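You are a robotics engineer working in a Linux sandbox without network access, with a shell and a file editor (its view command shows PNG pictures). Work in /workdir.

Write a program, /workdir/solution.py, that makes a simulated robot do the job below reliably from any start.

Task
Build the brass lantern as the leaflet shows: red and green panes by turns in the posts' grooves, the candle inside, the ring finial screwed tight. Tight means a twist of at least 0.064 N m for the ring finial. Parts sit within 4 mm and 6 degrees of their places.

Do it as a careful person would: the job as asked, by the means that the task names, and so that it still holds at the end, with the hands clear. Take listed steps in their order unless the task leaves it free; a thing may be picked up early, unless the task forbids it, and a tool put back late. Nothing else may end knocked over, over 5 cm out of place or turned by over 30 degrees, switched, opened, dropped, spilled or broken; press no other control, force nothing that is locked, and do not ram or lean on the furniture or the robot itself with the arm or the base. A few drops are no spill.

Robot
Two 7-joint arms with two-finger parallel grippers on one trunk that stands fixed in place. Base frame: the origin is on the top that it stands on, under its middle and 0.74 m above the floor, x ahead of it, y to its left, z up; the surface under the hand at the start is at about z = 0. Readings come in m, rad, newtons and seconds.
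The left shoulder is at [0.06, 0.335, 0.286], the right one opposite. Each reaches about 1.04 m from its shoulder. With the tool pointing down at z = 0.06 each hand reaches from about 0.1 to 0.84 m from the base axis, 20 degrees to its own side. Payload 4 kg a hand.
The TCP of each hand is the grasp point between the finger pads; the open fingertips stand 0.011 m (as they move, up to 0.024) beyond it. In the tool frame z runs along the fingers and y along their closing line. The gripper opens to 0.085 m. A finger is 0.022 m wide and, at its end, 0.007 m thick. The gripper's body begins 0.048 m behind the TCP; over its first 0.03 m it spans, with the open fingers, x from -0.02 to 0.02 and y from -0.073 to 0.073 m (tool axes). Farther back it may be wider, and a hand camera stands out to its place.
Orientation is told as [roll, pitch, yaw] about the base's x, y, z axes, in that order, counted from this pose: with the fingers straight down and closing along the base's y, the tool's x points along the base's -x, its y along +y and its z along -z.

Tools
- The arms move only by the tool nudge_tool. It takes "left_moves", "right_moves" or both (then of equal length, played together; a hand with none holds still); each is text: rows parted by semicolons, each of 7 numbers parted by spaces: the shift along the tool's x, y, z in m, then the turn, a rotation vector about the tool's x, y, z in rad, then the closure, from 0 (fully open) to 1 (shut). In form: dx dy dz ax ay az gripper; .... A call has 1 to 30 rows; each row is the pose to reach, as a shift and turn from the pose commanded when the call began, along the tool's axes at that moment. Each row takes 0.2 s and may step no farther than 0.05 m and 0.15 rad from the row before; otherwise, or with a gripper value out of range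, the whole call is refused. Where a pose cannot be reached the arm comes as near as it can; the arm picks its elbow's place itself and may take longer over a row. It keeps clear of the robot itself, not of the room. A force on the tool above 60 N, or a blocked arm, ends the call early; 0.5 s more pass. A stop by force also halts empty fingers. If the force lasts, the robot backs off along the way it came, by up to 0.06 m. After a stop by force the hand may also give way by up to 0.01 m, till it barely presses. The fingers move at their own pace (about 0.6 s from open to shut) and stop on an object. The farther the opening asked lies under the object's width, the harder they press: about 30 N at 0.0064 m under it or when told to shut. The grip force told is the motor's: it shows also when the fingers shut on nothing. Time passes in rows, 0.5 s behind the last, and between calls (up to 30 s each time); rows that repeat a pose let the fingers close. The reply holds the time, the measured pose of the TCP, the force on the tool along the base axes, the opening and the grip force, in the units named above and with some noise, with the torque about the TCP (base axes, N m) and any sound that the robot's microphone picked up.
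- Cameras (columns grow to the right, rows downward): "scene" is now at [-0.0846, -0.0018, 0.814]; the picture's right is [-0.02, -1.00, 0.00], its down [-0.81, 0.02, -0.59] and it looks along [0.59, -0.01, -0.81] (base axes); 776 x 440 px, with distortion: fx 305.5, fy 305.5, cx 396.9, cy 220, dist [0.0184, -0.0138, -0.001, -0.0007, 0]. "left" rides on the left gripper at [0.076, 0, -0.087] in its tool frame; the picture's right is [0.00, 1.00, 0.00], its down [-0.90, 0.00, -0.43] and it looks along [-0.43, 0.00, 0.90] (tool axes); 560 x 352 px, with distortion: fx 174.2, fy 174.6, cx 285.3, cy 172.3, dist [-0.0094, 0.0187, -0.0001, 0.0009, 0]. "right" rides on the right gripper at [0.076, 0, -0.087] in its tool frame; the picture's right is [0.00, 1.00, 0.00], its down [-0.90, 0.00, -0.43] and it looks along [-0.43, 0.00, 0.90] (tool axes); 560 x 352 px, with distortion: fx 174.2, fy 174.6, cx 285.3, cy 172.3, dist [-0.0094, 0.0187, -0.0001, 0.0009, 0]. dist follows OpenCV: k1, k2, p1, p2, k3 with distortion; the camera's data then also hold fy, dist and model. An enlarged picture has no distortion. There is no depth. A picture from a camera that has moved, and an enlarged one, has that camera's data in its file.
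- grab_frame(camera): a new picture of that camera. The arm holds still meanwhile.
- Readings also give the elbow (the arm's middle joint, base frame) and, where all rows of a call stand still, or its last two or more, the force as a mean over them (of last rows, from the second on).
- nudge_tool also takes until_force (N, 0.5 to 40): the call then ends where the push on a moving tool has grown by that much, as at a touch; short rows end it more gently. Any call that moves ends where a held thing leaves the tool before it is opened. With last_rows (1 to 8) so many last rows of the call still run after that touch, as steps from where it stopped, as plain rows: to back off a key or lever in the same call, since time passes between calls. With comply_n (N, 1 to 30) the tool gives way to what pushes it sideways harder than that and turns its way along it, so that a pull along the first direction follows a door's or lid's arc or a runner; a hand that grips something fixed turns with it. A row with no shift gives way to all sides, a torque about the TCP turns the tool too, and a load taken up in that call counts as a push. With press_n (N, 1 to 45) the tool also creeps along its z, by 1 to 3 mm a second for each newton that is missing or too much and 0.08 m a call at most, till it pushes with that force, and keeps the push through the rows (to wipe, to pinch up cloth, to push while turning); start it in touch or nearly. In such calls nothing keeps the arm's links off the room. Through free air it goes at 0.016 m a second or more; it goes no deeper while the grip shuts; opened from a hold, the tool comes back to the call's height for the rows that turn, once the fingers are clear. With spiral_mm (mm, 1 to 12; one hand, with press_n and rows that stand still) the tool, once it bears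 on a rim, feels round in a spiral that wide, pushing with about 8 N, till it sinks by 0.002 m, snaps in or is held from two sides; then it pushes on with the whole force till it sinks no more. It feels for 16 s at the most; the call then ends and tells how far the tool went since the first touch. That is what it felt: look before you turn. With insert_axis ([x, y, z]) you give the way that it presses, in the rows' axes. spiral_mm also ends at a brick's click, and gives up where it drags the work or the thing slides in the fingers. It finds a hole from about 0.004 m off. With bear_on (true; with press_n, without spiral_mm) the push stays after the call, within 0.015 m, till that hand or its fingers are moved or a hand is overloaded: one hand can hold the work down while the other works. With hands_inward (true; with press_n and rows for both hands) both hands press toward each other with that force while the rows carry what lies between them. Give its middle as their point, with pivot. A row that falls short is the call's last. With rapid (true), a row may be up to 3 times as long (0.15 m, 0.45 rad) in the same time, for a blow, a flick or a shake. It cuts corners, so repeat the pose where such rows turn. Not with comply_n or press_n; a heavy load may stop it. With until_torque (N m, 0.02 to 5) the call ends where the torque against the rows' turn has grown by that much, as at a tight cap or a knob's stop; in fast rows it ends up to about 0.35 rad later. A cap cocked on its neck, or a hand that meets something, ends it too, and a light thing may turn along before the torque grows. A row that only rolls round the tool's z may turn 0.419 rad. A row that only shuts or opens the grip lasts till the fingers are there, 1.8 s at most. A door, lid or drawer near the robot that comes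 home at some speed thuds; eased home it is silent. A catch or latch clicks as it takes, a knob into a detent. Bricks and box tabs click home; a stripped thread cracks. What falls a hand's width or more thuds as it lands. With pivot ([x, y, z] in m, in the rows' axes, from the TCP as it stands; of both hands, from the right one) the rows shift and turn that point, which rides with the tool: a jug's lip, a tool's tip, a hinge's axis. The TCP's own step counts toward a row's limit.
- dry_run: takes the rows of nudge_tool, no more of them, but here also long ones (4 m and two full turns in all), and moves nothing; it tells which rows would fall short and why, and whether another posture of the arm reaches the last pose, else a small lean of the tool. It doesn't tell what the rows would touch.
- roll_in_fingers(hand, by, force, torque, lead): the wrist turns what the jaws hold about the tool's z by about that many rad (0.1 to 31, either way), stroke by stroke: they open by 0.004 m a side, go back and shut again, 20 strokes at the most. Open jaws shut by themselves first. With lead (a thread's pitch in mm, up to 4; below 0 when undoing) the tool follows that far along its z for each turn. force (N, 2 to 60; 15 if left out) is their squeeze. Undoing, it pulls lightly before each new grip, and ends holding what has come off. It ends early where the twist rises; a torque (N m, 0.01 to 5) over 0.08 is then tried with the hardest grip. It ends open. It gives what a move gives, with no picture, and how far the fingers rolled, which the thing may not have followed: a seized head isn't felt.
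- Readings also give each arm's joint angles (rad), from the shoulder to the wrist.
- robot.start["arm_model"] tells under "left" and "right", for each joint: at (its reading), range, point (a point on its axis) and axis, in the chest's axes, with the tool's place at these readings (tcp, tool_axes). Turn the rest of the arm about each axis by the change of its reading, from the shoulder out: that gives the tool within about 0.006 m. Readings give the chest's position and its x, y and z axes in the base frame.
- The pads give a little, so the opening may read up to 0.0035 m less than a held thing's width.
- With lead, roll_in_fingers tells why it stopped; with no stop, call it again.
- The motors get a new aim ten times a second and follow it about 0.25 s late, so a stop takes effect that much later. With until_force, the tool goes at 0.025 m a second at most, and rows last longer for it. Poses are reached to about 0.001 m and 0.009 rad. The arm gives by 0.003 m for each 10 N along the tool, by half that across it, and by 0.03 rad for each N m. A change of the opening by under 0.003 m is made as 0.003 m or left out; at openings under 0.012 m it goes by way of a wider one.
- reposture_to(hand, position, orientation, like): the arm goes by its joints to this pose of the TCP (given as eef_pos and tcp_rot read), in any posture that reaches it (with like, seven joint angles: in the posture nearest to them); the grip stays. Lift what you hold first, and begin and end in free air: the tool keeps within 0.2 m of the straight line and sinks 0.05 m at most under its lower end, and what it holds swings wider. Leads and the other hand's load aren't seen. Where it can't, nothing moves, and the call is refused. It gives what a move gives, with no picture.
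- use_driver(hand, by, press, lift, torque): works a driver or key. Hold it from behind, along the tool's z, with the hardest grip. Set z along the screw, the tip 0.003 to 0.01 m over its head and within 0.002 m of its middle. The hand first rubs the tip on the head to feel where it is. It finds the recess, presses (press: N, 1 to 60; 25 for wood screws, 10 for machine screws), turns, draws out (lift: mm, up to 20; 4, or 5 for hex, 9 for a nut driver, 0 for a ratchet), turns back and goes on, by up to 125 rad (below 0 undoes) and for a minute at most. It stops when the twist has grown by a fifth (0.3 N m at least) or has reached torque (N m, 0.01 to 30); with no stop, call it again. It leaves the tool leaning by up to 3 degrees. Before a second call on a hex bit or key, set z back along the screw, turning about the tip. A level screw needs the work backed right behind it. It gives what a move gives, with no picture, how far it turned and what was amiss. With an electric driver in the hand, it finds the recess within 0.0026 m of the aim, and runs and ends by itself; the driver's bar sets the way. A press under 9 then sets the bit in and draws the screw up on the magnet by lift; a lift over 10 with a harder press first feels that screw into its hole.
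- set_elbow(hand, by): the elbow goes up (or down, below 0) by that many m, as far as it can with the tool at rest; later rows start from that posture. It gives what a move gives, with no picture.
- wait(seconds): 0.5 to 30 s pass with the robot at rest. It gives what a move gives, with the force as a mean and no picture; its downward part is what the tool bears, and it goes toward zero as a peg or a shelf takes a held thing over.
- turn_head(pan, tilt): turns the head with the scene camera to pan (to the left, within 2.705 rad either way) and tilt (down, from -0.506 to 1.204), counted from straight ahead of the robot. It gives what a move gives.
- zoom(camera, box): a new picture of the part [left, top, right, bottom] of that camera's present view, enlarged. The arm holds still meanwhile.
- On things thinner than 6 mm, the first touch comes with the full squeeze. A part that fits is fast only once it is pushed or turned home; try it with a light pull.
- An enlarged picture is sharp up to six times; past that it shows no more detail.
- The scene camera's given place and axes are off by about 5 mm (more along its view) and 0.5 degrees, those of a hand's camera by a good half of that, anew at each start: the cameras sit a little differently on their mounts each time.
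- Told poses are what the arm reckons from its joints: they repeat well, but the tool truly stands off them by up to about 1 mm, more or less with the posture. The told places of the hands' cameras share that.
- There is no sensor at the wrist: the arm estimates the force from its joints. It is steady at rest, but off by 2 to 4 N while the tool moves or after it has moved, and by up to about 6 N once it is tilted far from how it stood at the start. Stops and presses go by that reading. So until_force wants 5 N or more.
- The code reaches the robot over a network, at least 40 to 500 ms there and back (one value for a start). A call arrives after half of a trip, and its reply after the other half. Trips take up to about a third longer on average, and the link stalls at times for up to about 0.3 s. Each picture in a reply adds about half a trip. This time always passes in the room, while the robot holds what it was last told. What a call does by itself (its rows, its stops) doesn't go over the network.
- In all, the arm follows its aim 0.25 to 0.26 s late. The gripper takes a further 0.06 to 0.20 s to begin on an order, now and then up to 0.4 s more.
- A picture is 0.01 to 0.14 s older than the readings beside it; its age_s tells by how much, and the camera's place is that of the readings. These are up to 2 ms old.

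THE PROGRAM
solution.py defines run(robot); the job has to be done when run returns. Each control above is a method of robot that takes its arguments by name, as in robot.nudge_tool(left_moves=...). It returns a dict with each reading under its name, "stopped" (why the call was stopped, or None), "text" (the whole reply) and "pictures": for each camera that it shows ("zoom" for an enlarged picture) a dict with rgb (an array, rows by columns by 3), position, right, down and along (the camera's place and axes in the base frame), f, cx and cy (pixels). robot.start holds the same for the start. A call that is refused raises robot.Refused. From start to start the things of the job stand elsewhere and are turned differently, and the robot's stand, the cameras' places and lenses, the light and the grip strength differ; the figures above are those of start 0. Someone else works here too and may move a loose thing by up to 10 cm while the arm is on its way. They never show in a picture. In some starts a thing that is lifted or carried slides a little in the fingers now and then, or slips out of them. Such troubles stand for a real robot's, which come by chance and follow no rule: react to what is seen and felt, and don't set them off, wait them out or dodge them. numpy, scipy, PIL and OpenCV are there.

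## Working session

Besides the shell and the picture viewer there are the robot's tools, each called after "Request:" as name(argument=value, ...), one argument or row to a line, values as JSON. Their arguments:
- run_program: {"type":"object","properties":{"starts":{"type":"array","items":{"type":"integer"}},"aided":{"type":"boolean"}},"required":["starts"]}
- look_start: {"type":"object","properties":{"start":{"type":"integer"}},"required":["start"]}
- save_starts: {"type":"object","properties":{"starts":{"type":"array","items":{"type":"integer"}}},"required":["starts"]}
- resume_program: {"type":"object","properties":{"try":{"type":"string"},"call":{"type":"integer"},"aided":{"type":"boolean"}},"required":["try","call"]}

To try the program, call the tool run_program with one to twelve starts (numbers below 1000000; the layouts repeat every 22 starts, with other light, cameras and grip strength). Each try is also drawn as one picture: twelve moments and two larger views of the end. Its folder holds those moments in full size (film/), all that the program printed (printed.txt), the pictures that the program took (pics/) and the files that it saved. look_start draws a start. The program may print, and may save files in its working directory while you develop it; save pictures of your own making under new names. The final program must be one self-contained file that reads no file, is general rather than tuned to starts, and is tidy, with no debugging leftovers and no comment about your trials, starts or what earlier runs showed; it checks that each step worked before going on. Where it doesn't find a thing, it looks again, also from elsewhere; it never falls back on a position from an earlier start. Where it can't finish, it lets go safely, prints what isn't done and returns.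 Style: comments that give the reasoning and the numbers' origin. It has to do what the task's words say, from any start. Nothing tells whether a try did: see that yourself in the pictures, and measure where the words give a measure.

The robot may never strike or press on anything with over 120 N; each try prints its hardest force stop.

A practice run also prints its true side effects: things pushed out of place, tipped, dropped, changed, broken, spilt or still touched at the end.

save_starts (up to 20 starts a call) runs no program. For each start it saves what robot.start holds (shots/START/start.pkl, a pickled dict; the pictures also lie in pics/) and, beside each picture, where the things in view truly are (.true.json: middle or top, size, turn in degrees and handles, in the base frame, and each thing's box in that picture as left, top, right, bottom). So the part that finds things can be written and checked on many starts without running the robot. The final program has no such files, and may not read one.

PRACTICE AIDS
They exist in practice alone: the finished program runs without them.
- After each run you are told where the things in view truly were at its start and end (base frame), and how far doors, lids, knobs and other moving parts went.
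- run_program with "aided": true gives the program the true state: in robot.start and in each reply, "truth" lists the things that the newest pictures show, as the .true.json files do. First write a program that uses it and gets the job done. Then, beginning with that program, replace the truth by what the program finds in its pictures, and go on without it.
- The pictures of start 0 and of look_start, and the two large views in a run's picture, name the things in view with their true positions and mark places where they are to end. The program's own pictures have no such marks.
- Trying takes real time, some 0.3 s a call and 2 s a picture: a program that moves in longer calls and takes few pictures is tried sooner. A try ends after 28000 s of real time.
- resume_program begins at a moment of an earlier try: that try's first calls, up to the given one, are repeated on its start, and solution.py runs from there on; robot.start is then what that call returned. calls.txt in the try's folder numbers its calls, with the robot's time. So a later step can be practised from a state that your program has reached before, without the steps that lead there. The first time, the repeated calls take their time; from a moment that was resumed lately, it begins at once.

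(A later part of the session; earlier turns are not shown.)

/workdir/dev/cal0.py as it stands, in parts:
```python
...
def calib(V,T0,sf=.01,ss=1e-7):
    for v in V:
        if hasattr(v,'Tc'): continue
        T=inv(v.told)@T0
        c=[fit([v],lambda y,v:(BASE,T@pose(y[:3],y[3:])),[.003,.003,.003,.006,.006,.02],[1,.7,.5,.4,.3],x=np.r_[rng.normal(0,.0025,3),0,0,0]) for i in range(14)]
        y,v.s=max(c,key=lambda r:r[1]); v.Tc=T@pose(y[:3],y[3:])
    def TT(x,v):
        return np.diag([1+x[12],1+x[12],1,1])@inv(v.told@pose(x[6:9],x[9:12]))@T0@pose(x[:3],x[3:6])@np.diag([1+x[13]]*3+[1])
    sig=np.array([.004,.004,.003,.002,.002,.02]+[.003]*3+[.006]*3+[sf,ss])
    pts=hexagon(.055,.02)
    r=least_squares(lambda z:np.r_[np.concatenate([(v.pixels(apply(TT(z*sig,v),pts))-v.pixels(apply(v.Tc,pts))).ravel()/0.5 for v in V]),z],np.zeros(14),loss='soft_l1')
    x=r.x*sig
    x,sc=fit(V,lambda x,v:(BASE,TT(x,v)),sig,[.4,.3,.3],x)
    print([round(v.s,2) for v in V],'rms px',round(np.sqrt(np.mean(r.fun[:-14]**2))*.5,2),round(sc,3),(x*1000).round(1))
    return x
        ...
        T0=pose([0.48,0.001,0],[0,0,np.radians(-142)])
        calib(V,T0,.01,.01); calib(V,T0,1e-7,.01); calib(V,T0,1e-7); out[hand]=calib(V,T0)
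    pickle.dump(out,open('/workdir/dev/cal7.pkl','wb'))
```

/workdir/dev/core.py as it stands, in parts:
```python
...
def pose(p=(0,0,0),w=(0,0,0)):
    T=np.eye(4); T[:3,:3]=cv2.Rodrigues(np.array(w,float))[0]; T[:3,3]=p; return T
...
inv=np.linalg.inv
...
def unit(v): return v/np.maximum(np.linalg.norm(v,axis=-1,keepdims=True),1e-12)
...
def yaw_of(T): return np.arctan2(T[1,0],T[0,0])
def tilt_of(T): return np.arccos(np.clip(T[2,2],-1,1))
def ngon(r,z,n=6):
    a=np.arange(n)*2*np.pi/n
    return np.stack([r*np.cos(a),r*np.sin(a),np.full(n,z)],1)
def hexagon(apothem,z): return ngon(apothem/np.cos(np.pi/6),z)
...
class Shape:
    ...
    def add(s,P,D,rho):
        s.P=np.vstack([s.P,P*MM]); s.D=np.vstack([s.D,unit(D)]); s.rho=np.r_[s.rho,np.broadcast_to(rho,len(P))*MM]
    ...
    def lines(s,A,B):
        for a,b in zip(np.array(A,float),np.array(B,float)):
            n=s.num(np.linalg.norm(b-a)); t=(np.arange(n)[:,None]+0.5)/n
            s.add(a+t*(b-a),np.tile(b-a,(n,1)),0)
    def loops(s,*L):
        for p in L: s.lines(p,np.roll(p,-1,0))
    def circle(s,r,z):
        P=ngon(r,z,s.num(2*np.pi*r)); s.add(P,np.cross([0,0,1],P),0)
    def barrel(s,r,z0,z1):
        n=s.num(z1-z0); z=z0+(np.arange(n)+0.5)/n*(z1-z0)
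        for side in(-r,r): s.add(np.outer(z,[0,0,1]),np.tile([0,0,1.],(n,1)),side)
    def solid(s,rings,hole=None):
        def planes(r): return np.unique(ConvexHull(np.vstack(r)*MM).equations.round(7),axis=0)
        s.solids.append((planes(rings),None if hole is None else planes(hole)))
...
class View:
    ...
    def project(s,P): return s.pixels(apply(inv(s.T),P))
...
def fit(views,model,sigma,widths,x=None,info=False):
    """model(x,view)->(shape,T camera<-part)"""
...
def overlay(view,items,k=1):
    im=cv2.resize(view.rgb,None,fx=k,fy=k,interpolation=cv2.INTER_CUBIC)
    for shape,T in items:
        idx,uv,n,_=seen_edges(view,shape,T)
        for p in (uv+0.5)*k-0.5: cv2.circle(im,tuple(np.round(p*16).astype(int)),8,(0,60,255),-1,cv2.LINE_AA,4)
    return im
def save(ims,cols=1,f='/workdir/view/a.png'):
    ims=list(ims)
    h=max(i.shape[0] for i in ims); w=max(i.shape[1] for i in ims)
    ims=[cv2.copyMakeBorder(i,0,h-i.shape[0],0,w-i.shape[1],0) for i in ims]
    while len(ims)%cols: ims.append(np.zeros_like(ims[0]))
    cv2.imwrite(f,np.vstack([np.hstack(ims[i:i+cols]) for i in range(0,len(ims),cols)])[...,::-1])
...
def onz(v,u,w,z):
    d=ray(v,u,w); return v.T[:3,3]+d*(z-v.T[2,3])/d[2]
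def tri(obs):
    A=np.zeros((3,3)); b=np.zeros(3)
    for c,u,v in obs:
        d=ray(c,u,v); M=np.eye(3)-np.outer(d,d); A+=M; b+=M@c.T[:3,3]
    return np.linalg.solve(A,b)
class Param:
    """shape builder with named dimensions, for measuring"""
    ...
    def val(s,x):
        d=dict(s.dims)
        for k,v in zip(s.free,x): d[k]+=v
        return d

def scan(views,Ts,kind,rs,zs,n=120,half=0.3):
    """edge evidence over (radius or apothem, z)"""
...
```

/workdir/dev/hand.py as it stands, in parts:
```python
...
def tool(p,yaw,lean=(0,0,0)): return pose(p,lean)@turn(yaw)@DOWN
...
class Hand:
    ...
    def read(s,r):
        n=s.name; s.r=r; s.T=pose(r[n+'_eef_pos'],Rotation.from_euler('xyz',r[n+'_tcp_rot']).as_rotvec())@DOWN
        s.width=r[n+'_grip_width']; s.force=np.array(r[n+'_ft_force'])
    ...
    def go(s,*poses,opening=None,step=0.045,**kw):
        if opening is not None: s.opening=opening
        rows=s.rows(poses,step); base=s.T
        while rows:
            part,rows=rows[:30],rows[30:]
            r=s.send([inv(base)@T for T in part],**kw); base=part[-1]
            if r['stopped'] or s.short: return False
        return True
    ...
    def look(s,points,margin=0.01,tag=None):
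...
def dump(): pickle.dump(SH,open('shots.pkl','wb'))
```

```bash
cd /workdir; sed -i "s/^bd=.*/bd={'a0': 71.2, 'h0': 7.0, 'a1': 67.1, 'h': 12.0, 'wo': 58, 'wi': 49.4, 'R': 62, 'so': 8.25, 'si': 5.5, 'ro': 18.95, 'ri': 16.55, 'rh': 20.}/; s/sig=np.array(\[.004,.004,.003/sig=np.array([.004,.004,.00002/; s/calib(V,T0,.01,.01); calib(V,T0,1e-7,.01); calib(V,T0,1e-7); out\[hand\]=calib(V,T0)/calib(V,T0,.01,.01); out[hand]=calib(V,T0,1e-7); x=out[hand]; Ts={id(v):inv(v.told@pose(x[6:9],x[9:12]))@T0@pose(x[:3],x[3:6]) for v in V}; d,s=fit(V,lambda d,v:(PB(d),Ts[id(v)]),[1]*len(bd),[.4,.3,.25,.25]); print(s,{k:round(float(v),2) for k,v in PB.val(d).items()})/; s/round(v.s,2)/round(float(v.s),2)/" dev/cal0.py; python3 dev/cal0.py
cat > dev/m_parts.py <<'EOF'
exec(open('/workdir/dev/core.py').read())
S=pickle.load(open('/workdir/runs/010_start7/shots.pkl','rb')); cal=pickle.load(open('/workdir/dev/cal7.pkl','rb'))
def views(tag): return [View(p,pose(cal[p['hand']][6:9],cal[p['hand']][9:12])) for k,p in S.items() if k.endswith(tag)]
rng=np.random.default_rng(0)
def measure(V,build,dims,T0,sig,fixed=(),spread=.002,yaws=0):
    free=[k for k in dims if k not in fixed]; P=Param(build,dims,free); d=np.zeros(len(free)); sh=P(d)
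    c=[fit(V,lambda y,v:(sh,inv(v.T)@T0@pose(y[:3],y[3:])),sig,[2,1.4,1,.7,.5,.4],x=np.r_[rng.normal(0,spread,2),0,0,0,rng.normal(0,yaws)]) for i in range(10)]
    y,s=max(c,key=lambda r:r[1]); print('start',s,y)
    x,s=fit(V,lambda x,v:(P(x[6:]),inv(v.T)@T0@pose(x[:3],x[3:6])),list(sig)+[.7]*len(free),[.6,.5,.4,.3,.3,.25,.25],x=np.r_[y,d])
    T=T0@pose(x[:3],x[3:6]); print(round(s,2),T[:3,3],np.degrees(yaw_of(T)).round(1),np.degrees(tilt_of(T)).round(1),{k:round(float(v),2) for k,v in P.val(x[6:]).items()})
    return P(x[6:]),T
def crown(s,a,h,co,ci,H,hole,lz,cb,cz):
    s.loops(hexagon(a,0),hexagon(a,h),hexagon(co,H),hexagon(ci,H),hexagon(hole,lz),hexagon(co,h)); 
    s.solid([hexagon(a,0),hexagon(a,h)],[hexagon(hole,-5),hexagon(hole,40)]); s.solid([hexagon(co,h),hexagon(co,H)],[hexagon(ci-1,-5),hexagon(ci-1,40)])
def roof(s,pa,pz,ea,e0,e1,ta,tz,ka,kz):
    R=[hexagon(ea,e0),hexagon(ea,e1),hexagon(ta,tz)]; K=[hexagon(ka,tz),hexagon(ka,kz)]
    s.loops(*R,K[1]); s.lines(R[1],R[2]); s.lines(*K); s.solid(R); s.solid(K)
def cup(s,ro,ri,H):
    s.circle(ro,H); s.circle(ri,H); s.circle(ro,1); s.barrel(ro,1,H); s.solid([ngon(ro,0,16),ngon(ro,H,16)])
def candle(s,ro,H):
    s.circle(ro,H); s.circle(ro,0); s.barrel(ro,0,H); s.solid([ngon(ro,0,16),ngon(ro,H,16)])
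def finial(s,nr,nz,br,b0,b1,tz,rz,rr,rt):
    s.circle(nr,0); s.barrel(nr,0,nz); s.circle(br,b0); s.circle(br,b1); s.barrel(br,b0,b1)
    s.solid([ngon(nr,0,16),ngon(nr,nz,16)]); s.solid([ngon(nr,nz,16),ngon(br,b0,16),ngon(br,b1,16),ngon(6,tz,16)])
    U=ngon(1,0,40)[:,[0,2,1]]
    for side in(-rt,rt): s.add(U*rr+[0,0,rz],np.cross([0,1,0],U),side)
out=[]
V=views('crown'); sh,T=measure(V,crown,dict(a=65.5,h=14,co=41,ci=39,H=27,hole=30,lz=14,cb=0,cz=0),pose([.603,.32,.008],[0,0,np.radians(-97)]),[.003,.003,.0003,.003,.003,.02],('cb','cz'))
out+=[overlay(V[1],[(sh,inv(V[1].T)@T)])]
out+=[scan(V,[inv(v.T)@T for v in V],'hex',np.arange(26,70,.25),np.arange(-1,30,.25))]
V=views('roof'); X=tri([(V[1],276,135)]+[(v,*v.project(np.array([onz(V[1],276,135,.093)]))[0]) for v in V]); print(X)
sh,T=measure(V,roof,dict(pa=37,pz=14,ea=41,e0=17,e1=29,ta=16,tz=62,ka=11.5,kz=78),pose([X[0],X[1],.008]),[.003,.003,.0003,.003,.003,.3],('pa','pz'),yaws=.3)
out+=[overlay(V[2],[(sh,inv(V[2].T)@T)])]
out+=[scan(V,[inv(v.T)@T for v in V],'hex',np.arange(5,46,.5),np.arange(-1,90,.5))[:400]]
V=views('cup'); sh,T=measure(V,cup,dict(ro=15,ri=12,H=28),pose([.506,-.424,0]),[.003,.003,.0003,.003,.003,.001])
out+=[overlay(V[1],[(sh,inv(V[1].T)@T)])]
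V=views('candle'); sh,T=measure(V,candle,dict(ro=10.5,H=55),pose([.652,-.289,0]),[.003,.003,.0003,.003,.003,.001])
out+=[overlay(V[1],[(sh,inv(V[1].T)@T)])]
V=views('fin'); a=onz(V[1],356,155,.023); b=onz(V[1],133,185,.02); z=unit(b-a); xx=unit(np.cross(UP:=[0,0,1],z)); T0=pose(a); T0[:3,:3]=np.array([xx,np.cross(z,xx),z]).T
sh,T=measure(V,finial,dict(nr=9,nz=11,br=14,b0=14.5,b1=27,tz=32,rz=43,rr=11,rt=1.8),T0,[.003,.003,.003,.1,.1,.3],('tz','nz'),yaws=.1)
out+=[overlay(v,[(sh,inv(v.T)@T)]) for v in V]
save(out,3)
EOF
python3 dev/m_parts.py
```

```text
[0.73, 0.68, 0.64, 0.71, 0.63, 0.7, 0.69] rms px 0.35 0.65 [-1.1  1.  -0.  -1.4  2.1 -2.1  0.8  0.1  1.  -4.3  1.5 -4.8 -0.2  0.5]
[0.73, 0.68, 0.64, 0.71, 0.63, 0.7, 0.69] rms px 0.35 0.649 [-1.1  1.  -0.  -1.5  2.  -2.1  0.8  0.2  1.1 -4.1  1.5 -4.8 -0.   0. ]
0.6601126748369267 {'a0': 71.17, 'h0': 7.61, 'a1': 67.04, 'h': 11.98, 'wo': 57.96, 'wi': 49.46, 'R': 62.01, 'so': 8.16, 'si': 5.61, 'ro': 18.96, 'ri': 16.63, 'rh': 19.9}
[0.74, 0.68, 0.65, 0.7, 0.65, 0.7, 0.71] rms px 0.27 0.675 [ 1.2 -0.7  0.  -1.6 -0.7 -0.  -1.   2.5 -2.3  3.2 -1.9 -0.1  1.7 -1.6]
[0.74, 0.68, 0.65, 0.7, 0.65, 0.7, 0.71] rms px 0.29 0.672 [ 1.2 -0.7  0.  -1.3 -0.3 -0.  -1.   2.3 -2.2  2.2 -1.9 -0.1  0.  -0. ]
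0.6822438512413798 {'a0': 71.13, 'h0': 7.62, 'a1': 66.98, 'h': 12.18, 'wo': 57.89, 'wi': 49.45, 'R': 61.99, 'so': 8.17, 'si': 5.61, 'ro': 18.95, 'ri': 16.62, 'rh': 19.93}
start 0.45371924319028456 [-0.0011  0.001  -0.0023 -0.0031 -0.0152  0.0005]
0.65 [0.604  0.3207 0.0075] -97.1 0.4 {'a': 64.61, 'h': 14.15, 'co': 40.07, 'ci': 37.97, 'H': 27.37, 'hole': 30.04, 'lz': 10.25, 'cb': 0.0, 'cz': 0.0}
hex [(29.8, 11.2, 0.84), (64.8, 13.8, 0.74), (38.0, 27.5, 0.66), (39.5, 23.5, 0.61), (40.0, 27.5, 0.57), (37.8, 8.2, 0.54), (38.5, 3.8, 0.5), (39.2, 19.5, 0.5), (38.0, 11.5, 0.5), (36.5, 15.8, 0.49), (34.0, -0.5, 0.48), (40.0, 14.8, 0.47)]
[ 0.4775 -0.3348  0.093 ]
start 0.34893737270450437 [-0.0008 -0.0015 -0.0019 -0.0006 -0.0014  0.5268]
0.41 [ 0.4766 -0.3362  0.008 ] 30.2 0.1 {'pa': 37.0, 'pz': 14.0, 'ea': 41.03, 'e0': 23.83, 'e1': 26.27, 'ta': 15.1, 'tz': 61.67, 'ka': 11.18, 'kz': 74.22}
hex [(38.0, 36.0, 0.76), (11.0, 74.0, 0.69), (41.0, 26.0, 0.6), (12.0, 57.5, 0.42), (13.0, 67.0, 0.29), (27.5, 46.5, 0.26), (41.0, 51.0, 0.25), (40.0, 46.0, 0.24), (41.5, 55.5, 0.24), (30.0, 45.0, 0.24), (30.5, 49.5, 0.23), (44.0, 41.0, 0.23)]
start 0.7945860316018386 [-0.0014  0.001   0.0004  0.0008 -0.0013  0.    ]
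0.72 [ 0.5046 -0.423  -0.0001] -0.0 0.1 {'ro': 14.94, 'ri': 12.13, 'H': 28.57}
start 0.5606328574999754 [-0.0015  0.0011  0.0006 -0.0025  0.0034 -0.    ]
0.65 [ 0.6505 -0.2879  0.0019] 0.0 0.2 {'ro': 10.56, 'H': 60.58}
start 0.5163088594771662 [-0.0001  0.     -0.0006 -0.0125  0.0042 -0.0353]
0.66 [ 0.6449 -0.183   0.0223] -105.6 89.8 {'nr': 8.83, 'nz': 11.0, 'br': 13.8, 'b0': 14.06, 'b1': 26.12, 'tz': 32.0, 'rz': 41.06, 'rr': 10.77, 'rt': 1.84}
```

View /workdir/view/a.png

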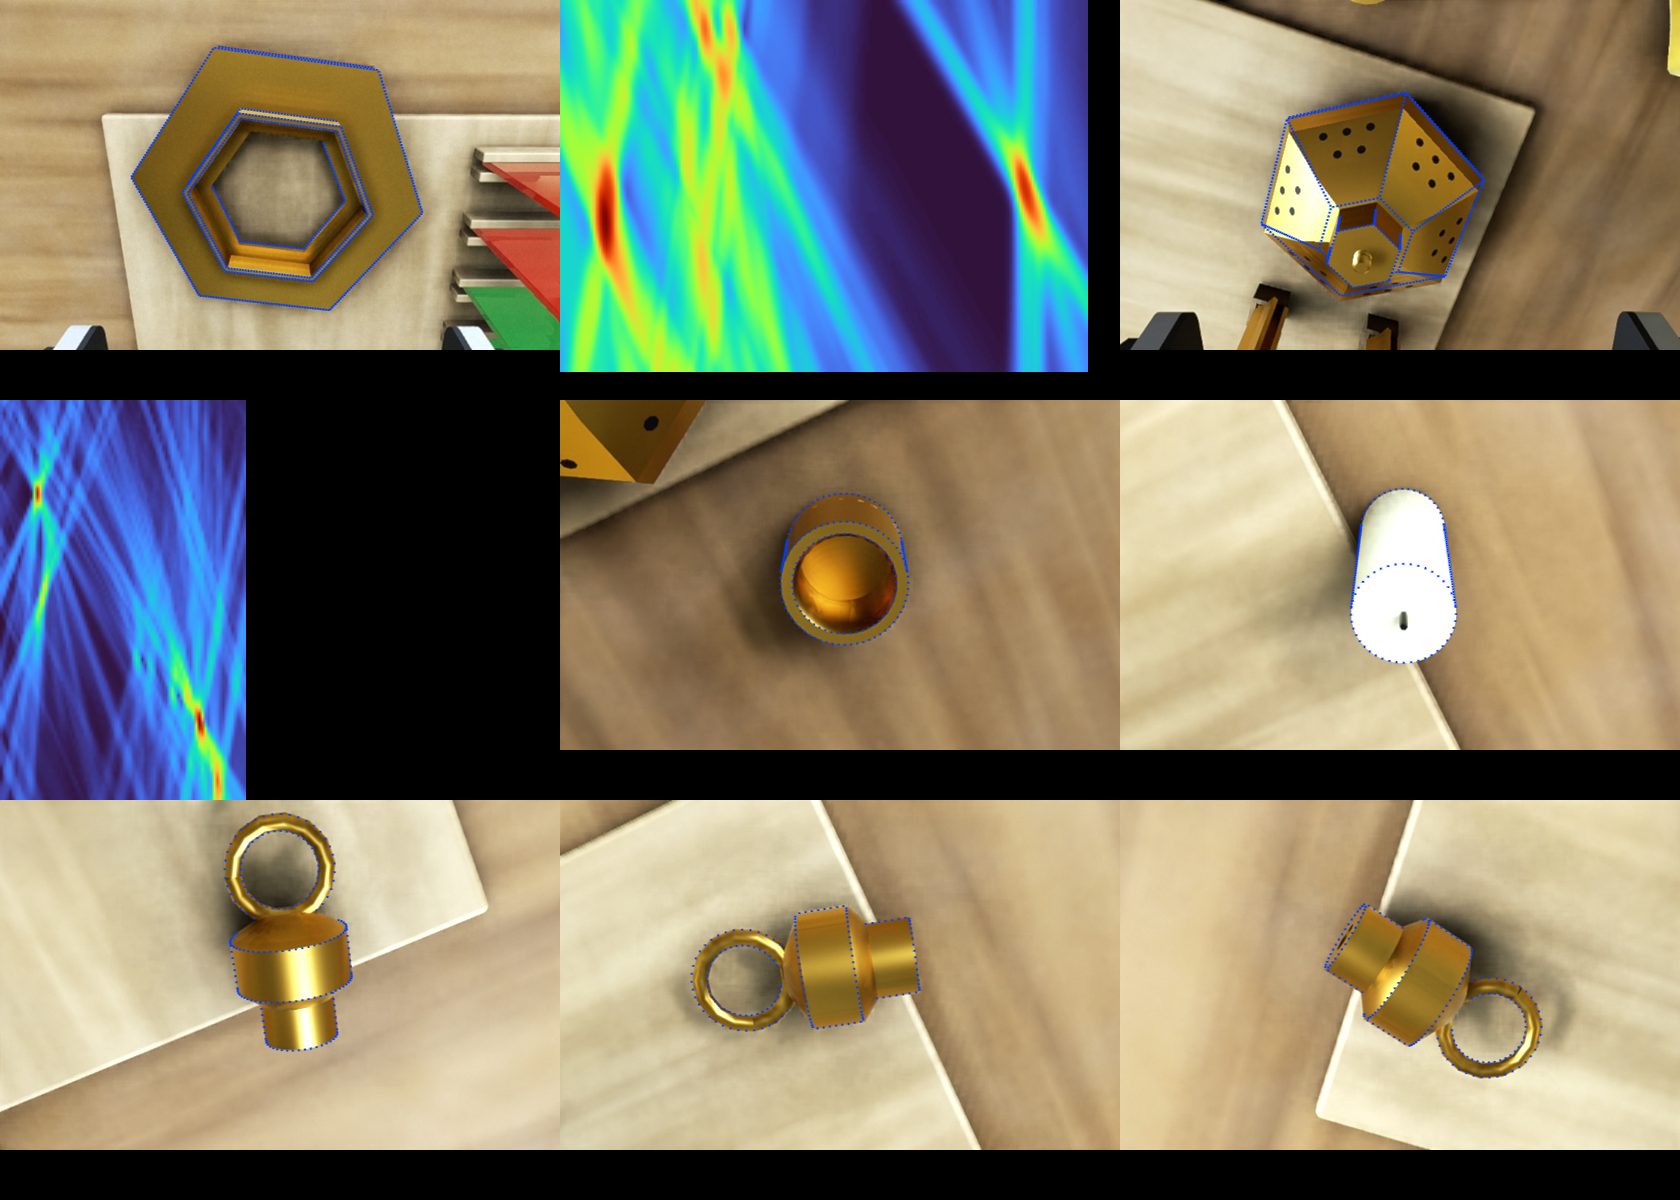

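```bash
cd /workdir; cat dev/core.py dev/hand.py > solution.py; cat >> solution.py <<'EOF'
import time
VERB=False
def run(robot):
    t0=time.time(); tl=[]
    L=Hand(robot,'left'); R=Hand(robot,'right')
    def reg(y): return [[x,y+d,0.02] for x in(0.36,0.74) for d in(-0.2,0.2)]
    L.go(tool([0.565,0.28,0.33],0.1)); tl.append(time.time()-t0); L.look(reg(0.28),0,'left'); tl.append(time.time()-t0)
    R.go(tool([0.565,-0.03,0.33],-0.0)); tl.append(time.time()-t0); R.look(reg(-0.03),0,'mid'); tl.append(time.time()-t0)
    R.go(tool([0.565,-0.33,0.33],-0.1)); tl.append(time.time()-t0); R.look(reg(-0.33),0,'right'); tl.append(time.time()-t0)
    print(np.round(tl,1),t0%10000)
    dump()
EOF
```

```text
(no output)
```

Request:
run_program(
  starts=[1,2,3,5,6,8,9,10,11,16,17,18],
  aided=true,
)

```text
start 1: the program ran to its end; ended at 9 s after 6 calls; force stops 0; side effects: none; picture: runs/011_start1/film.png
truly, at the start (base frame, m): lantern base middle [0.544, -0.047, 0.013], turned -153.0 degrees; grooved post middle [0.451, -0.31, 0.067], turned 0.0 degrees; grooved post middle [0.451, -0.257, 0.067], turned 0.0 degrees; grooved post middle [0.451, -0.204, 0.067], turned 0.0 degrees; grooved post middle [0.507, -0.31, 0.067], turned 0.0 degrees; grooved post middle [0.507, -0.257, 0.067], turned 0.0 degrees; grooved post middle [0.507, -0.204, 0.067], turned 0.0 degrees; red pane middle [0.604, 0.124, 0.058], turned 76.0 degrees; green pane middle [0.536, 0.14, 0.058], turned 76.0 degrees; red pane middle [0.57, 0.132, 0.058], turned 76.0 degrees; green pane middle [0.468, 0.157, 0.058], turned 76.0 degrees; red pane middle [0.434, 0.165, 0.058], turned 76.0 degrees; green pane middle [0.502, 0.149, 0.058], turned 76.0 degrees; candle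 cup middle [0.678, -0.426, 0.014], turned 152.0 degrees; lantern candle middle [0.611, -0.289, 0.039], turned 56.0 degrees; lantern crown middle [0.588, 0.345, 0.022], turned 177.0 degrees
truly, at the end (base frame, m): lantern base middle [0.544, -0.047, 0.013], turned -153.0 degrees; grooved post middle [0.451, -0.31, 0.067], turned 0.0 degrees; grooved post middle [0.451, -0.257, 0.067], turned 0.0 degrees; grooved post middle [0.451, -0.204, 0.067], turned 0.0 degrees; grooved post middle [0.507, -0.31, 0.067], turned 0.0 degrees; grooved post middle [0.507, -0.257, 0.067], turned 0.0 degrees; grooved post middle [0.507, -0.204, 0.067], turned 0.0 degrees; red pane middle [0.604, 0.124, 0.058], turned 76.0 degrees; green pane middle [0.536, 0.14, 0.058], turned 76.0 degrees; red pane middle [0.57, 0.132, 0.058], turned 76.0 degrees; green pane middle [0.468, 0.157, 0.058], turned 76.0 degrees; red pane middle [0.434, 0.165, 0.058], turned 76.0 degrees; green pane middle [0.502, 0.149, 0.058], turned 76.0 degrees; candle cup middle [0.678, -0.426, 0.014], turned 152.0 degrees; lantern candle middle [0.611, -0.289, 0.039], turned 56.0 degrees; lantern crown middle [0.588, 0.345, 0.022], turned 177.0 degrees
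[ 7.7  9.7 17.  20.  27.9 29.9] 2255.4467713832855

start 2: the program ran to its end; ended at 10 s after 6 calls; force stops 0; side effects: none; picture: runs/011_start2/film.png
truly, at the start (base frame, m): lantern base middle [0.567, 0.034, 0.013], turned -18.0 degrees; grooved post middle [0.447, -0.271, 0.067], turned -2.0 degrees; grooved post middle [0.448, -0.218, 0.067], turned -2.0 degrees; grooved post middle [0.45, -0.165, 0.067], turned -2.0 degrees; grooved post middle [0.503, -0.273, 0.067], turned -2.0 degrees; grooved post middle [0.504, -0.22, 0.067], turned -2.0 degrees; grooved post middle [0.506, -0.167, 0.067], turned -2.0 degrees; red pane middle [0.618, 0.233, 0.058], turned 101.0 degrees; green pane middle [0.55, 0.219, 0.058], turned 101.0 degrees; red pane middle [0.584, 0.226, 0.058], turned 101.0 degrees; green pane middle [0.481, 0.205, 0.058], turned 101.0 degrees; red pane middle [0.447, 0.198, 0.058], turned 101.0 degrees; green pane middle [0.515, 0.212, 0.058], turned 101.0 degrees; candle cup middle [0.569, -0.401, 0.022], turned -163.0 degrees; lantern candle middle [0.616, -0.252, 0.039], turned -1.0 degrees; lantern crown middle [0.436, 0.34, 0.022], turned 130.0 degrees
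truly, at the end (base frame, m): lantern base middle [0.567, 0.034, 0.013], turned -18.0 degrees; grooved post middle [0.447, -0.271, 0.067], turned -2.0 degrees; grooved post middle [0.448, -0.218, 0.067], turned -2.0 degrees; grooved post middle [0.45, -0.165, 0.067], turned -2.0 degrees; grooved post middle [0.503, -0.273, 0.067], turned -2.0 degrees; grooved post middle [0.504, -0.22, 0.067], turned -2.0 degrees; grooved post middle [0.506, -0.167, 0.067], turned -2.0 degrees; red pane middle [0.618, 0.233, 0.058], turned 101.0 degrees; green pane middle [0.55, 0.219, 0.058], turned 101.0 degrees; red pane middle [0.584, 0.226, 0.058], turned 101.0 degrees; green pane middle [0.481, 0.205, 0.058], turned 101.0 degrees; red pane middle [0.447, 0.198, 0.058], turned 101.0 degrees; green pane middle [0.515, 0.212, 0.058], turned 101.0 degrees; candle cup middle [0.569, -0.401, 0.022], turned -163.0 degrees; lantern candle middle [0.616, -0.252, 0.039], turned -1.0 degrees; lantern crown middle [0.436, 0.34, 0.022], turned 130.0 degrees
[ 4.8  7.2 16.3 19.2 27.8 29.9] 2307.5175292491913

start 3: the program ran to its end; ended at 7 s after 6 calls; force stops 0; side effects: none; picture: runs/011_start3/film.png
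truly, at the start (base frame, m): lantern base middle [0.453, -0.001, 0.013], turned 2.0 degrees; grooved post middle [0.45, -0.26, 0.067], turned 0.0 degrees; grooved post middle [0.45, -0.207, 0.067], turned 0.0 degrees; grooved post middle [0.45, -0.154, 0.067], turned 0.0 degrees; grooved post middle [0.506, -0.26, 0.067], turned 0.0 degrees; grooved post middle [0.506, -0.207, 0.067], turned 0.0 degrees; grooved post middle [0.506, -0.154, 0.067], turned 0.0 degrees; red pane middle [0.62, 0.201, 0.058], turned 91.0 degrees; green pane middle [0.55, 0.201, 0.058], turned 91.0 degrees; red pane middle [0.585, 0.201, 0.058], turned 91.0 degrees; green pane middle [0.48, 0.2, 0.058], turned 91.0 degrees; red pane middle [0.445, 0.2, 0.058], turned 91.0 degrees; green pane middle [0.515, 0.2, 0.058], turned 91.0 degrees; candle cup middle [0.677, -0.402, 0.014], turned -135.0 degrees; lantern candle middle [0.626, -0.302, 0.039], turned -27.0 degrees; lantern crown middle [0.591, 0.383, 0.021], turned 43.0 degrees
truly, at the end (base frame, m): lantern base middle [0.453, -0.001, 0.013], turned 2.0 degrees; grooved post middle [0.45, -0.26, 0.067], turned 0.0 degrees; grooved post middle [0.45, -0.207, 0.067], turned 0.0 degrees; grooved post middle [0.45, -0.154, 0.067], turned 0.0 degrees; grooved post middle [0.506, -0.26, 0.067], turned 0.0 degrees; grooved post middle [0.506, -0.207, 0.067], turned 0.0 degrees; grooved post middle [0.506, -0.154, 0.067], turned 0.0 degrees; red pane middle [0.62, 0.201, 0.058], turned 91.0 degrees; green pane middle [0.55, 0.201, 0.058], turned 91.0 degrees; red pane middle [0.585, 0.201, 0.058], turned 91.0 degrees; green pane middle [0.48, 0.2, 0.058], turned 91.0 degrees; red pane middle [0.445, 0.2, 0.058], turned 91.0 degrees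; green pane middle [0.515, 0.2, 0.058], turned 91.0 degrees; candle cup middle [0.677, -0.402, 0.014], turned -135.0 degrees; lantern candle middle [0.626, -0.302, 0.039], turned -27.0 degrees; lantern crown middle [0.591, 0.383, 0.021], turned 43.0 degrees
[ 8.4  9.7 15.5 16.8 24.1 25.9] 2306.958223581314

start 5: the program ran to its end; ended at 7 s after 6 calls; force stops 0; side effects: none; picture: runs/011_start5/film.png
truly, at the start (base frame, m): lantern base middle [0.525, -0.027, 0.013], turned 30.0 degrees; grooved post middle [0.451, -0.31, 0.067], turned 0.0 degrees; grooved post middle [0.451, -0.257, 0.067], turned 0.0 degrees; grooved post middle [0.451, -0.204, 0.067], turned 0.0 degrees; grooved post middle [0.507, -0.31, 0.067], turned 0.0 degrees; grooved post middle [0.507, -0.257, 0.067], turned 0.0 degrees; grooved post middle [0.507, -0.204, 0.067], turned 0.0 degrees; red pane middle [0.613, 0.136, 0.058], turned 86.0 degrees; green pane middle [0.543, 0.141, 0.058], turned 86.0 degrees; red pane middle [0.578, 0.139, 0.058], turned 86.0 degrees; green pane middle [0.473, 0.145, 0.058], turned 86.0 degrees; red pane middle [0.438, 0.147, 0.058], turned 86.0 degrees; green pane middle [0.508, 0.143, 0.058], turned 86.0 degrees; candle cup middle [0.651, -0.378, 0.019], turned -81.0 degrees; lantern candle middle [0.68, -0.299, 0.01], turned 90.0 degrees; lantern crown middle [0.45, 0.325, 0.02], turned -172.0 degrees
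truly, at the end (base frame, m): lantern base middle [0.525, -0.027, 0.013], turned 30.0 degrees; grooved post middle [0.451, -0.31, 0.067], turned 0.0 degrees; grooved post middle [0.451, -0.257, 0.067], turned 0.0 degrees; grooved post middle [0.451, -0.204, 0.067], turned 0.0 degrees; grooved post middle [0.507, -0.31, 0.067], turned 0.0 degrees; grooved post middle [0.507, -0.257, 0.067], turned 0.0 degrees; grooved post middle [0.507, -0.204, 0.067], turned 0.0 degrees; red pane middle [0.613, 0.136, 0.058], turned 86.0 degrees; green pane middle [0.543, 0.141, 0.058], turned 86.0 degrees; red pane middle [0.578, 0.139, 0.058], turned 86.0 degrees; green pane middle [0.473, 0.145, 0.058], turned 86.0 degrees; red pane middle [0.438, 0.147, 0.058], turned 86.0 degrees; green pane middle [0.508, 0.143, 0.058], turned 86.0 degrees; candle cup middle [0.651, -0.378, 0.019], turned -81.0 degrees; lantern candle middle [0.68, -0.299, 0.01], turned 90.0 degrees; lantern crown middle [0.45, 0.325, 0.02], turned -172.0 degrees
[ 5.   6.9 14.  15.7 21.8 23.9] 2308.1295318603516

start 6: the program ran to its end; ended at 5 s after 6 calls; force stops 0; side effects: none; picture: runs/011_start6/film.png
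truly, at the start (base frame, m): lantern base middle [0.576, 0.072, 0.013], turned -168.0 degrees; grooved post middle [0.451, -0.21, 0.067], turned 0.0 degrees; grooved post middle [0.45, -0.157, 0.067], turned 0.0 degrees; grooved post middle [0.45, -0.104, 0.067], turned 0.0 degrees; grooved post middle [0.507, -0.21, 0.067], turned 0.0 degrees; grooved post middle [0.506, -0.157, 0.067], turned 0.0 degrees; grooved post middle [0.506, -0.104, 0.067], turned 0.0 degrees; red pane middle [0.613, 0.236, 0.058], turned 88.0 degrees; green pane middle [0.543, 0.239, 0.058], turned 88.0 degrees; red pane middle [0.578, 0.238, 0.058], turned 88.0 degrees; green pane middle [0.473, 0.241, 0.058], turned 88.0 degrees; red pane middle [0.438, 0.242, 0.058], turned 88.0 degrees; green pane middle [0.508, 0.24, 0.058], turned 88.0 degrees; candle cup middle [0.633, -0.28, 0.022], turned -152.0 degrees; lantern candle middle [0.572, -0.202, 0.039], turned -143.0 degrees; lantern crown middle [0.627, 0.391, 0.022], turned -140.0 degrees
truly, at the end (base frame, m): lantern base middle [0.576, 0.072, 0.013], turned -168.0 degrees; grooved post middle [0.451, -0.21, 0.067], turned 0.0 degrees; grooved post middle [0.45, -0.157, 0.067], turned 0.0 degrees; grooved post middle [0.45, -0.104, 0.067], turned 0.0 degrees; grooved post middle [0.507, -0.21, 0.067], turned 0.0 degrees; grooved post middle [0.506, -0.157, 0.067], turned 0.0 degrees; grooved post middle [0.506, -0.104, 0.067], turned 0.0 degrees; red pane middle [0.613, 0.236, 0.058], turned 88.0 degrees; green pane middle [0.543, 0.239, 0.058], turned 88.0 degrees; red pane middle [0.578, 0.238, 0.058], turned 88.0 degrees; green pane middle [0.473, 0.241, 0.058], turned 88.0 degrees; red pane middle [0.438, 0.242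, 0.058], turned 88.0 degrees; green pane middle [0.508, 0.24, 0.058], turned 88.0 degrees; candle cup middle [0.633, -0.28, 0.022], turned -152.0 degrees; lantern candle middle [0.572, -0.202, 0.039], turned -143.0 degrees; lantern crown middle [0.627, 0.391, 0.022], turned -140.0 degrees
[ 3.4  4.7  9.6 10.7 15.7 17.6] 2359.978448867798

start 8: the program ran to its end; ended at 7 s after 6 calls; force stops 0; side effects: none; picture: runs/011_start8/film.png
truly, at the start (base frame, m): lantern base middle [0.572, 0.063, 0.013], turned 117.0 degrees; grooved post middle [0.451, -0.21, 0.067], turned 0.0 degrees; grooved post middle [0.45, -0.157, 0.067], turned 0.0 degrees; grooved post middle [0.45, -0.104, 0.067], turned 0.0 degrees; grooved post middle [0.507, -0.21, 0.067], turned 0.0 degrees; grooved post middle [0.506, -0.157, 0.067], turned 0.0 degrees; grooved post middle [0.506, -0.104, 0.067], turned 0.0 degrees; red pane middle [0.62, 0.244, 0.058], turned 89.0 degrees; green pane middle [0.55, 0.245, 0.058], turned 89.0 degrees; red pane middle [0.585, 0.244, 0.058], turned 89.0 degrees; green pane middle [0.48, 0.246, 0.058], turned 89.0 degrees; red pane middle [0.445, 0.246, 0.058], turned 89.0 degrees; green pane middle [0.515, 0.245, 0.058], turned 89.0 degrees; candle cup middle [0.687, -0.357, 0.014], turned 28.0 degrees; lantern candle middle [0.595, -0.23, 0.039], turned 90.0 degrees; lantern crown middle [0.585, 0.426, 0.022], turned 151.0 degrees
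truly, at the end (base frame, m): lantern base middle [0.572, 0.063, 0.013], turned 117.0 degrees; grooved post middle [0.451, -0.21, 0.067], turned 0.0 degrees; grooved post middle [0.45, -0.157, 0.067], turned 0.0 degrees; grooved post middle [0.45, -0.104, 0.067], turned 0.0 degrees; grooved post middle [0.507, -0.21, 0.067], turned 0.0 degrees; grooved post middle [0.506, -0.157, 0.067], turned 0.0 degrees; grooved post middle [0.506, -0.104, 0.067], turned 0.0 degrees; red pane middle [0.62, 0.244, 0.058], turned 89.0 degrees; green pane middle [0.55, 0.245, 0.058], turned 89.0 degrees; red pane middle [0.585, 0.244, 0.058], turned 89.0 degrees; green pane middle [0.48, 0.246, 0.058], turned 89.0 degrees; red pane middle [0.445, 0.246, 0.058], turned 89.0 degrees; green pane middle [0.515, 0.245, 0.058], turned 89.0 degrees; candle cup middle [0.687, -0.357, 0.014], turned 28.0 degrees; lantern candle middle [0.595, -0.23, 0.039], turned 90.0 degrees; lantern crown middle [0.585, 0.426, 0.022], turned 151.0 degrees
[ 7.4  8.8 13.8 15.  20.3 22.1] 2354.928993701935

start 9: the program ran to its end; ended at 6 s after 6 calls; force stops 0; side effects: none; picture: runs/011_start9/film.png
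truly, at the start (base frame, m): lantern base middle [0.424, -0.001, 0.013], turned 31.0 degrees; grooved post middle [0.401, -0.26, 0.067], turned 0.0 degrees; grooved post middle [0.401, -0.207, 0.067], turned 0.0 degrees; grooved post middle [0.4, -0.154, 0.067], turned 0.0 degrees; grooved post middle [0.457, -0.26, 0.067], turned 0.0 degrees; grooved post middle [0.457, -0.207, 0.067], turned 0.0 degrees; grooved post middle [0.456, -0.154, 0.067], turned 0.0 degrees; red pane middle [0.567, 0.237, 0.058], turned 91.0 degrees; green pane middle [0.497, 0.236, 0.058], turned 91.0 degrees; red pane middle [0.532, 0.237, 0.058], turned 91.0 degrees; green pane middle [0.427, 0.235, 0.058], turned 91.0 degrees; red pane middle [0.392, 0.235, 0.058], turned 91.0 degrees; green pane middle [0.462, 0.236, 0.058], turned 91.0 degrees; candle cup middle [0.533, -0.423, 0.014], turned -172.0 degrees; lantern candle middle [0.52, -0.237, 0.039], turned -168.0 degrees; lantern crown middle [0.547, 0.401, 0.022], turned -72.0 degrees
truly, at the end (base frame, m): lantern base middle [0.424, -0.001, 0.013], turned 31.0 degrees; grooved post middle [0.401, -0.26, 0.067], turned 0.0 degrees; grooved post middle [0.401, -0.207, 0.067], turned 0.0 degrees; grooved post middle [0.4, -0.154, 0.067], turned 0.0 degrees; grooved post middle [0.457, -0.26, 0.067], turned 0.0 degrees; grooved post middle [0.457, -0.207, 0.067], turned 0.0 degrees; grooved post middle [0.456, -0.154, 0.067], turned 0.0 degrees; red pane middle [0.567, 0.237, 0.058], turned 91.0 degrees; green pane middle [0.497, 0.236, 0.058], turned 91.0 degrees; red pane middle [0.532, 0.237, 0.058], turned 91.0 degrees; green pane middle [0.427, 0.235, 0.058], turned 91.0 degrees; red pane middle [0.392, 0.235,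 0.058], turned 91.0 degrees; green pane middle [0.462, 0.236, 0.058], turned 91.0 degrees; candle cup middle [0.533, -0.423, 0.014], turned -172.0 degrees; lantern candle middle [0.52, -0.237, 0.039], turned -168.0 degrees; lantern crown middle [0.547, 0.401, 0.022], turned -72.0 degrees
[ 7.2  8.7 13.  14.3 19.8 21.5] 2306.618189573288

start 10: the program ran to its end; ended at 8 s after 6 calls; force stops 0; side effects: none; picture: runs/011_start10/film.png
truly, at the start (base frame, m): lantern base middle [0.505, 0.116, 0.013], turned -103.0 degrees; grooved post middle [0.45, -0.16, 0.067], turned 0.0 degrees; grooved post middle [0.45, -0.107, 0.067], turned 0.0 degrees; grooved post middle [0.45, -0.054, 0.067], turned 0.0 degrees; grooved post middle [0.506, -0.16, 0.067], turned 0.0 degrees; grooved post middle [0.506, -0.107, 0.067], turned 0.0 degrees; grooved post middle [0.506, -0.054, 0.067], turned 0.0 degrees; red pane middle [0.609, 0.295, 0.058], turned 92.0 degrees; green pane middle [0.539, 0.292, 0.058], turned 92.0 degrees; red pane middle [0.574, 0.294, 0.058], turned 92.0 degrees; green pane middle [0.469, 0.289, 0.058], turned 92.0 degrees; red pane middle [0.434, 0.288, 0.058], turned 92.0 degrees; green pane middle [0.504, 0.291, 0.058], turned 92.0 degrees; candle cup middle [0.67, -0.269, 0.014], turned 26.0 degrees; lantern candle middle [0.564, -0.209, 0.039], turned 19.0 degrees; lantern crown middle [0.638, 0.403, 0.021], turned -1.0 degrees
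truly, at the end (base frame, m): lantern base middle [0.505, 0.116, 0.013], turned -103.0 degrees; grooved post middle [0.45, -0.16, 0.067], turned 0.0 degrees; grooved post middle [0.45, -0.107, 0.067], turned 0.0 degrees; grooved post middle [0.45, -0.054, 0.067], turned 0.0 degrees; grooved post middle [0.506, -0.16, 0.067], turned 0.0 degrees; grooved post middle [0.506, -0.107, 0.067], turned 0.0 degrees; grooved post middle [0.506, -0.054, 0.067], turned 0.0 degrees; red pane middle [0.609, 0.295, 0.058], turned 92.0 degrees; green pane middle [0.539, 0.292, 0.058], turned 92.0 degrees; red pane middle [0.574, 0.294, 0.058], turned 92.0 degrees; green pane middle [0.469, 0.289, 0.058], turned 92.0 degrees; red pane middle [0.434, 0.288, 0.058], turned 92.0 degrees; green pane middle [0.504, 0.291, 0.058], turned 92.0 degrees; candle cup middle [0.67, -0.269, 0.014], turned 26.0 degrees; lantern candle middle [0.564, -0.209, 0.039], turned 19.0 degrees; lantern crown middle [0.638, 0.403, 0.021], turned -1.0 degrees
[ 4.   5.7 15.9 17.6 27.  29.5] 2255.7558336257935

start 11: the program ran to its end; ended at 6 s after 6 calls; force stops 0; side effects: none; picture: runs/011_start11/film.png
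truly, at the start (base frame, m): lantern base middle [0.478, 0.017, 0.013], turned 124.0 degrees; grooved post middle [0.401, -0.26, 0.067], turned 0.0 degrees; grooved post middle [0.401, -0.207, 0.067], turned 0.0 degrees; grooved post middle [0.4, -0.154, 0.067], turned 0.0 degrees; grooved post middle [0.457, -0.26, 0.067], turned 0.0 degrees; grooved post middle [0.457, -0.207, 0.067], turned 0.0 degrees; grooved post middle [0.456, -0.154, 0.067], turned 0.0 degrees; red pane middle [0.569, 0.209, 0.058], turned 88.0 degrees; green pane middle [0.499, 0.211, 0.058], turned 88.0 degrees; red pane middle [0.534, 0.21, 0.058], turned 88.0 degrees; green pane middle [0.429, 0.214, 0.058], turned 88.0 degrees; red pane middle [0.394, 0.215, 0.058], turned 88.0 degrees; green pane middle [0.464, 0.213, 0.058], turned 88.0 degrees; candle cup middle [0.427, -0.426, 0.014], turned -40.0 degrees; lantern candle middle [0.518, -0.265, 0.039], turned 148.0 degrees; lantern crown middle [0.529, 0.399, 0.022], turned -53.0 degrees
truly, at the end (base frame, m): lantern base middle [0.478, 0.017, 0.013], turned 124.0 degrees; grooved post middle [0.401, -0.26, 0.067], turned 0.0 degrees; grooved post middle [0.401, -0.207, 0.067], turned 0.0 degrees; grooved post middle [0.4, -0.154, 0.067], turned 0.0 degrees; grooved post middle [0.457, -0.26, 0.067], turned 0.0 degrees; grooved post middle [0.457, -0.207, 0.067], turned 0.0 degrees; grooved post middle [0.456, -0.154, 0.067], turned 0.0 degrees; red pane middle [0.569, 0.209, 0.058], turned 88.0 degrees; green pane middle [0.499, 0.211, 0.058], turned 88.0 degrees; red pane middle [0.534, 0.21, 0.058], turned 88.0 degrees; green pane middle [0.429, 0.214, 0.058], turned 88.0 degrees; red pane middle [0.394, 0.215, 0.058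], turned 88.0 degrees; green pane middle [0.464, 0.213, 0.058], turned 88.0 degrees; candle cup middle [0.427, -0.426, 0.014], turned -40.0 degrees; lantern candle middle [0.518, -0.265, 0.039], turned 148.0 degrees; lantern crown middle [0.529, 0.399, 0.022], turned -53.0 degrees
[ 5.4  6.6 12.9 14.1 20.6 22.5] 2254.9294497966766

start 16: the program ran to its end; ended at 7 s after 6 calls; force stops 0; side effects: none; picture: runs/011_start16/film.png
truly, at the start (base frame, m): lantern base middle [0.457, -0.03, 0.013], turned -87.0 degrees; grooved post middle [0.45, -0.31, 0.067], turned 0.0 degrees; grooved post middle [0.45, -0.257, 0.067], turned 0.0 degrees; grooved post middle [0.45, -0.204, 0.067], turned 0.0 degrees; grooved post middle [0.506, -0.31, 0.067], turned 0.0 degrees; grooved post middle [0.506, -0.257, 0.067], turned 0.0 degrees; grooved post middle [0.506, -0.204, 0.067], turned 0.0 degrees; red pane middle [0.608, 0.151, 0.058], turned 85.0 degrees; green pane middle [0.539, 0.158, 0.058], turned 85.0 degrees; red pane middle [0.573, 0.155, 0.058], turned 85.0 degrees; green pane middle [0.469, 0.164, 0.058], turned 85.0 degrees; red pane middle [0.434, 0.167, 0.058], turned 85.0 degrees; green pane middle [0.504, 0.161, 0.058], turned 85.0 degrees; candle cup middle [0.57, -0.478, 0.014], turned 168.0 degrees; lantern candle middle [0.632, -0.34, 0.039], turned -30.0 degrees; lantern crown middle [0.555, 0.319, 0.022], turned 76.0 degrees
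truly, at the end (base frame, m): lantern base middle [0.457, -0.03, 0.013], turned -87.0 degrees; grooved post middle [0.45, -0.31, 0.067], turned 0.0 degrees; grooved post middle [0.45, -0.257, 0.067], turned 0.0 degrees; grooved post middle [0.45, -0.204, 0.067], turned 0.0 degrees; grooved post middle [0.506, -0.31, 0.067], turned 0.0 degrees; grooved post middle [0.506, -0.257, 0.067], turned 0.0 degrees; grooved post middle [0.506, -0.204, 0.067], turned 0.0 degrees; red pane middle [0.608, 0.151, 0.058], turned 85.0 degrees; green pane middle [0.539, 0.158, 0.058], turned 85.0 degrees; red pane middle [0.573, 0.155, 0.058], turned 85.0 degrees; green pane middle [0.469, 0.164, 0.058], turned 85.0 degrees; red pane middle [0.434, 0.167, 0.058], turned 85.0 degrees; green pane middle [0.504, 0.161, 0.058], turned 85.0 degrees; candle cup middle [0.57, -0.478, 0.014], turned 168.0 degrees; lantern candle middle [0.632, -0.34, 0.039], turned -30.0 degrees; lantern crown middle [0.555, 0.319, 0.022], turned 76.0 degrees
[ 5.   6.  11.6 12.7 20.5 22.3] 2358.4495022296906

start 17: the program ran to its end; ended at 14 s after 6 calls; force stops 0; side effects: none; picture: runs/011_start17/film.png
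truly, at the start (base frame, m): lantern base middle [0.49, -0.096, 0.013], turned -122.0 degrees; grooved post middle [0.45, -0.36, 0.067], turned 0.0 degrees; grooved post middle [0.45, -0.307, 0.067], turned 0.0 degrees; grooved post middle [0.45, -0.254, 0.067], turned 0.0 degrees; grooved post middle [0.506, -0.36, 0.067], turned 0.0 degrees; grooved post middle [0.506, -0.307, 0.067], turned 0.0 degrees; grooved post middle [0.506, -0.254, 0.067], turned 0.0 degrees; red pane middle [0.614, 0.096, 0.058], turned 86.0 degrees; green pane middle [0.544, 0.1, 0.058], turned 86.0 degrees; red pane middle [0.579, 0.098, 0.058], turned 86.0 degrees; green pane middle [0.474, 0.104, 0.058], turned 86.0 degrees; red pane middle [0.439, 0.107, 0.058], turned 86.0 degrees; green pane middle [0.509, 0.102, 0.058], turned 86.0 degrees; candle cup middle [0.438, -0.505, 0.018], turned -49.0 degrees; lantern candle middle [0.621, -0.39, 0.039], turned 111.0 degrees; lantern crown middle [0.553, 0.323, 0.021], turned 69.0 degrees
truly, at the end (base frame, m): lantern base middle [0.49, -0.096, 0.013], turned -122.0 degrees; grooved post middle [0.45, -0.36, 0.067], turned 0.0 degrees; grooved post middle [0.45, -0.307, 0.067], turned 0.0 degrees; grooved post middle [0.45, -0.254, 0.067], turned 0.0 degrees; grooved post middle [0.506, -0.36, 0.067], turned 0.0 degrees; grooved post middle [0.506, -0.307, 0.067], turned 0.0 degrees; grooved post middle [0.506, -0.254, 0.067], turned 0.0 degrees; red pane middle [0.614, 0.096, 0.058], turned 86.0 degrees; green pane middle [0.544, 0.1, 0.058], turned 86.0 degrees; red pane middle [0.579, 0.098, 0.058], turned 86.0 degrees; green pane middle [0.474, 0.104, 0.058], turned 86.0 degrees; red pane middle [0.439, 0.107, 0.058],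 turned 86.0 degrees; green pane middle [0.509, 0.102, 0.058], turned 86.0 degrees; candle cup middle [0.438, -0.505, 0.018], turned -49.0 degrees; lantern candle middle [0.621, -0.39, 0.039], turned 111.0 degrees; lantern crown middle [0.553, 0.323, 0.021], turned 69.0 degrees
[ 9.  10.9 32.7 35.5 44.5 46.5] 2254.7557847499847

start 18: the program ran to its end; ended at 6 s after 6 calls; force stops 0; side effects: none; picture: runs/011_start18/film.png
truly, at the start (base frame, m): lantern base middle [0.558, 0.011, 0.013], turned -68.0 degrees; grooved post middle [0.451, -0.26, 0.067], turned 0.0 degrees; grooved post middle [0.451, -0.207, 0.067], turned 0.0 degrees; grooved post middle [0.45, -0.154, 0.067], turned 0.0 degrees; grooved post middle [0.507, -0.26, 0.067], turned 0.0 degrees; grooved post middle [0.507, -0.207, 0.067], turned 0.0 degrees; grooved post middle [0.506, -0.154, 0.067], turned 0.0 degrees; red pane middle [0.612, 0.186, 0.058], turned 87.0 degrees; green pane middle [0.542, 0.189, 0.058], turned 87.0 degrees; red pane middle [0.577, 0.188, 0.058], turned 87.0 degrees; green pane middle [0.472, 0.192, 0.058], turned 87.0 degrees; red pane middle [0.437, 0.194, 0.058], turned 87.0 degrees; green pane middle [0.507, 0.191, 0.058], turned 87.0 degrees; candle cup middle [0.68, -0.378, 0.014], turned -150.0 degrees; lantern candle middle [0.678, -0.29, 0.011], turned 90.0 degrees; lantern crown middle [0.593, 0.373, 0.021], turned 16.0 degrees
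truly, at the end (base frame, m): lantern base middle [0.558, 0.011, 0.013], turned -68.0 degrees; grooved post middle [0.451, -0.26, 0.067], turned 0.0 degrees; grooved post middle [0.451, -0.207, 0.067], turned 0.0 degrees; grooved post middle [0.45, -0.154, 0.067], turned 0.0 degrees; grooved post middle [0.507, -0.26, 0.067], turned 0.0 degrees; grooved post middle [0.507, -0.207, 0.067], turned 0.0 degrees; grooved post middle [0.506, -0.154, 0.067], turned 0.0 degrees; red pane middle [0.612, 0.186, 0.058], turned 87.0 degrees; green pane middle [0.542, 0.189, 0.058], turned 87.0 degrees; red pane middle [0.577, 0.188, 0.058], turned 87.0 degrees; green pane middle [0.472, 0.192, 0.058], turned 87.0 degrees; red pane middle [0.437, 0.194, 0.058], turned 87.0 degrees; green pane middle [0.507, 0.191, 0.058], turned 87.0 degrees; candle cup middle [0.68, -0.378, 0.014], turned -150.0 degrees; lantern candle middle [0.678, -0.29, 0.011], turned 90.0 degrees; lantern crown middle [0.593, 0.373, 0.021], turned 16.0 degrees
[ 5.3  6.7 13.4 14.6 20.4 22.5] 2359.4570746421814
```

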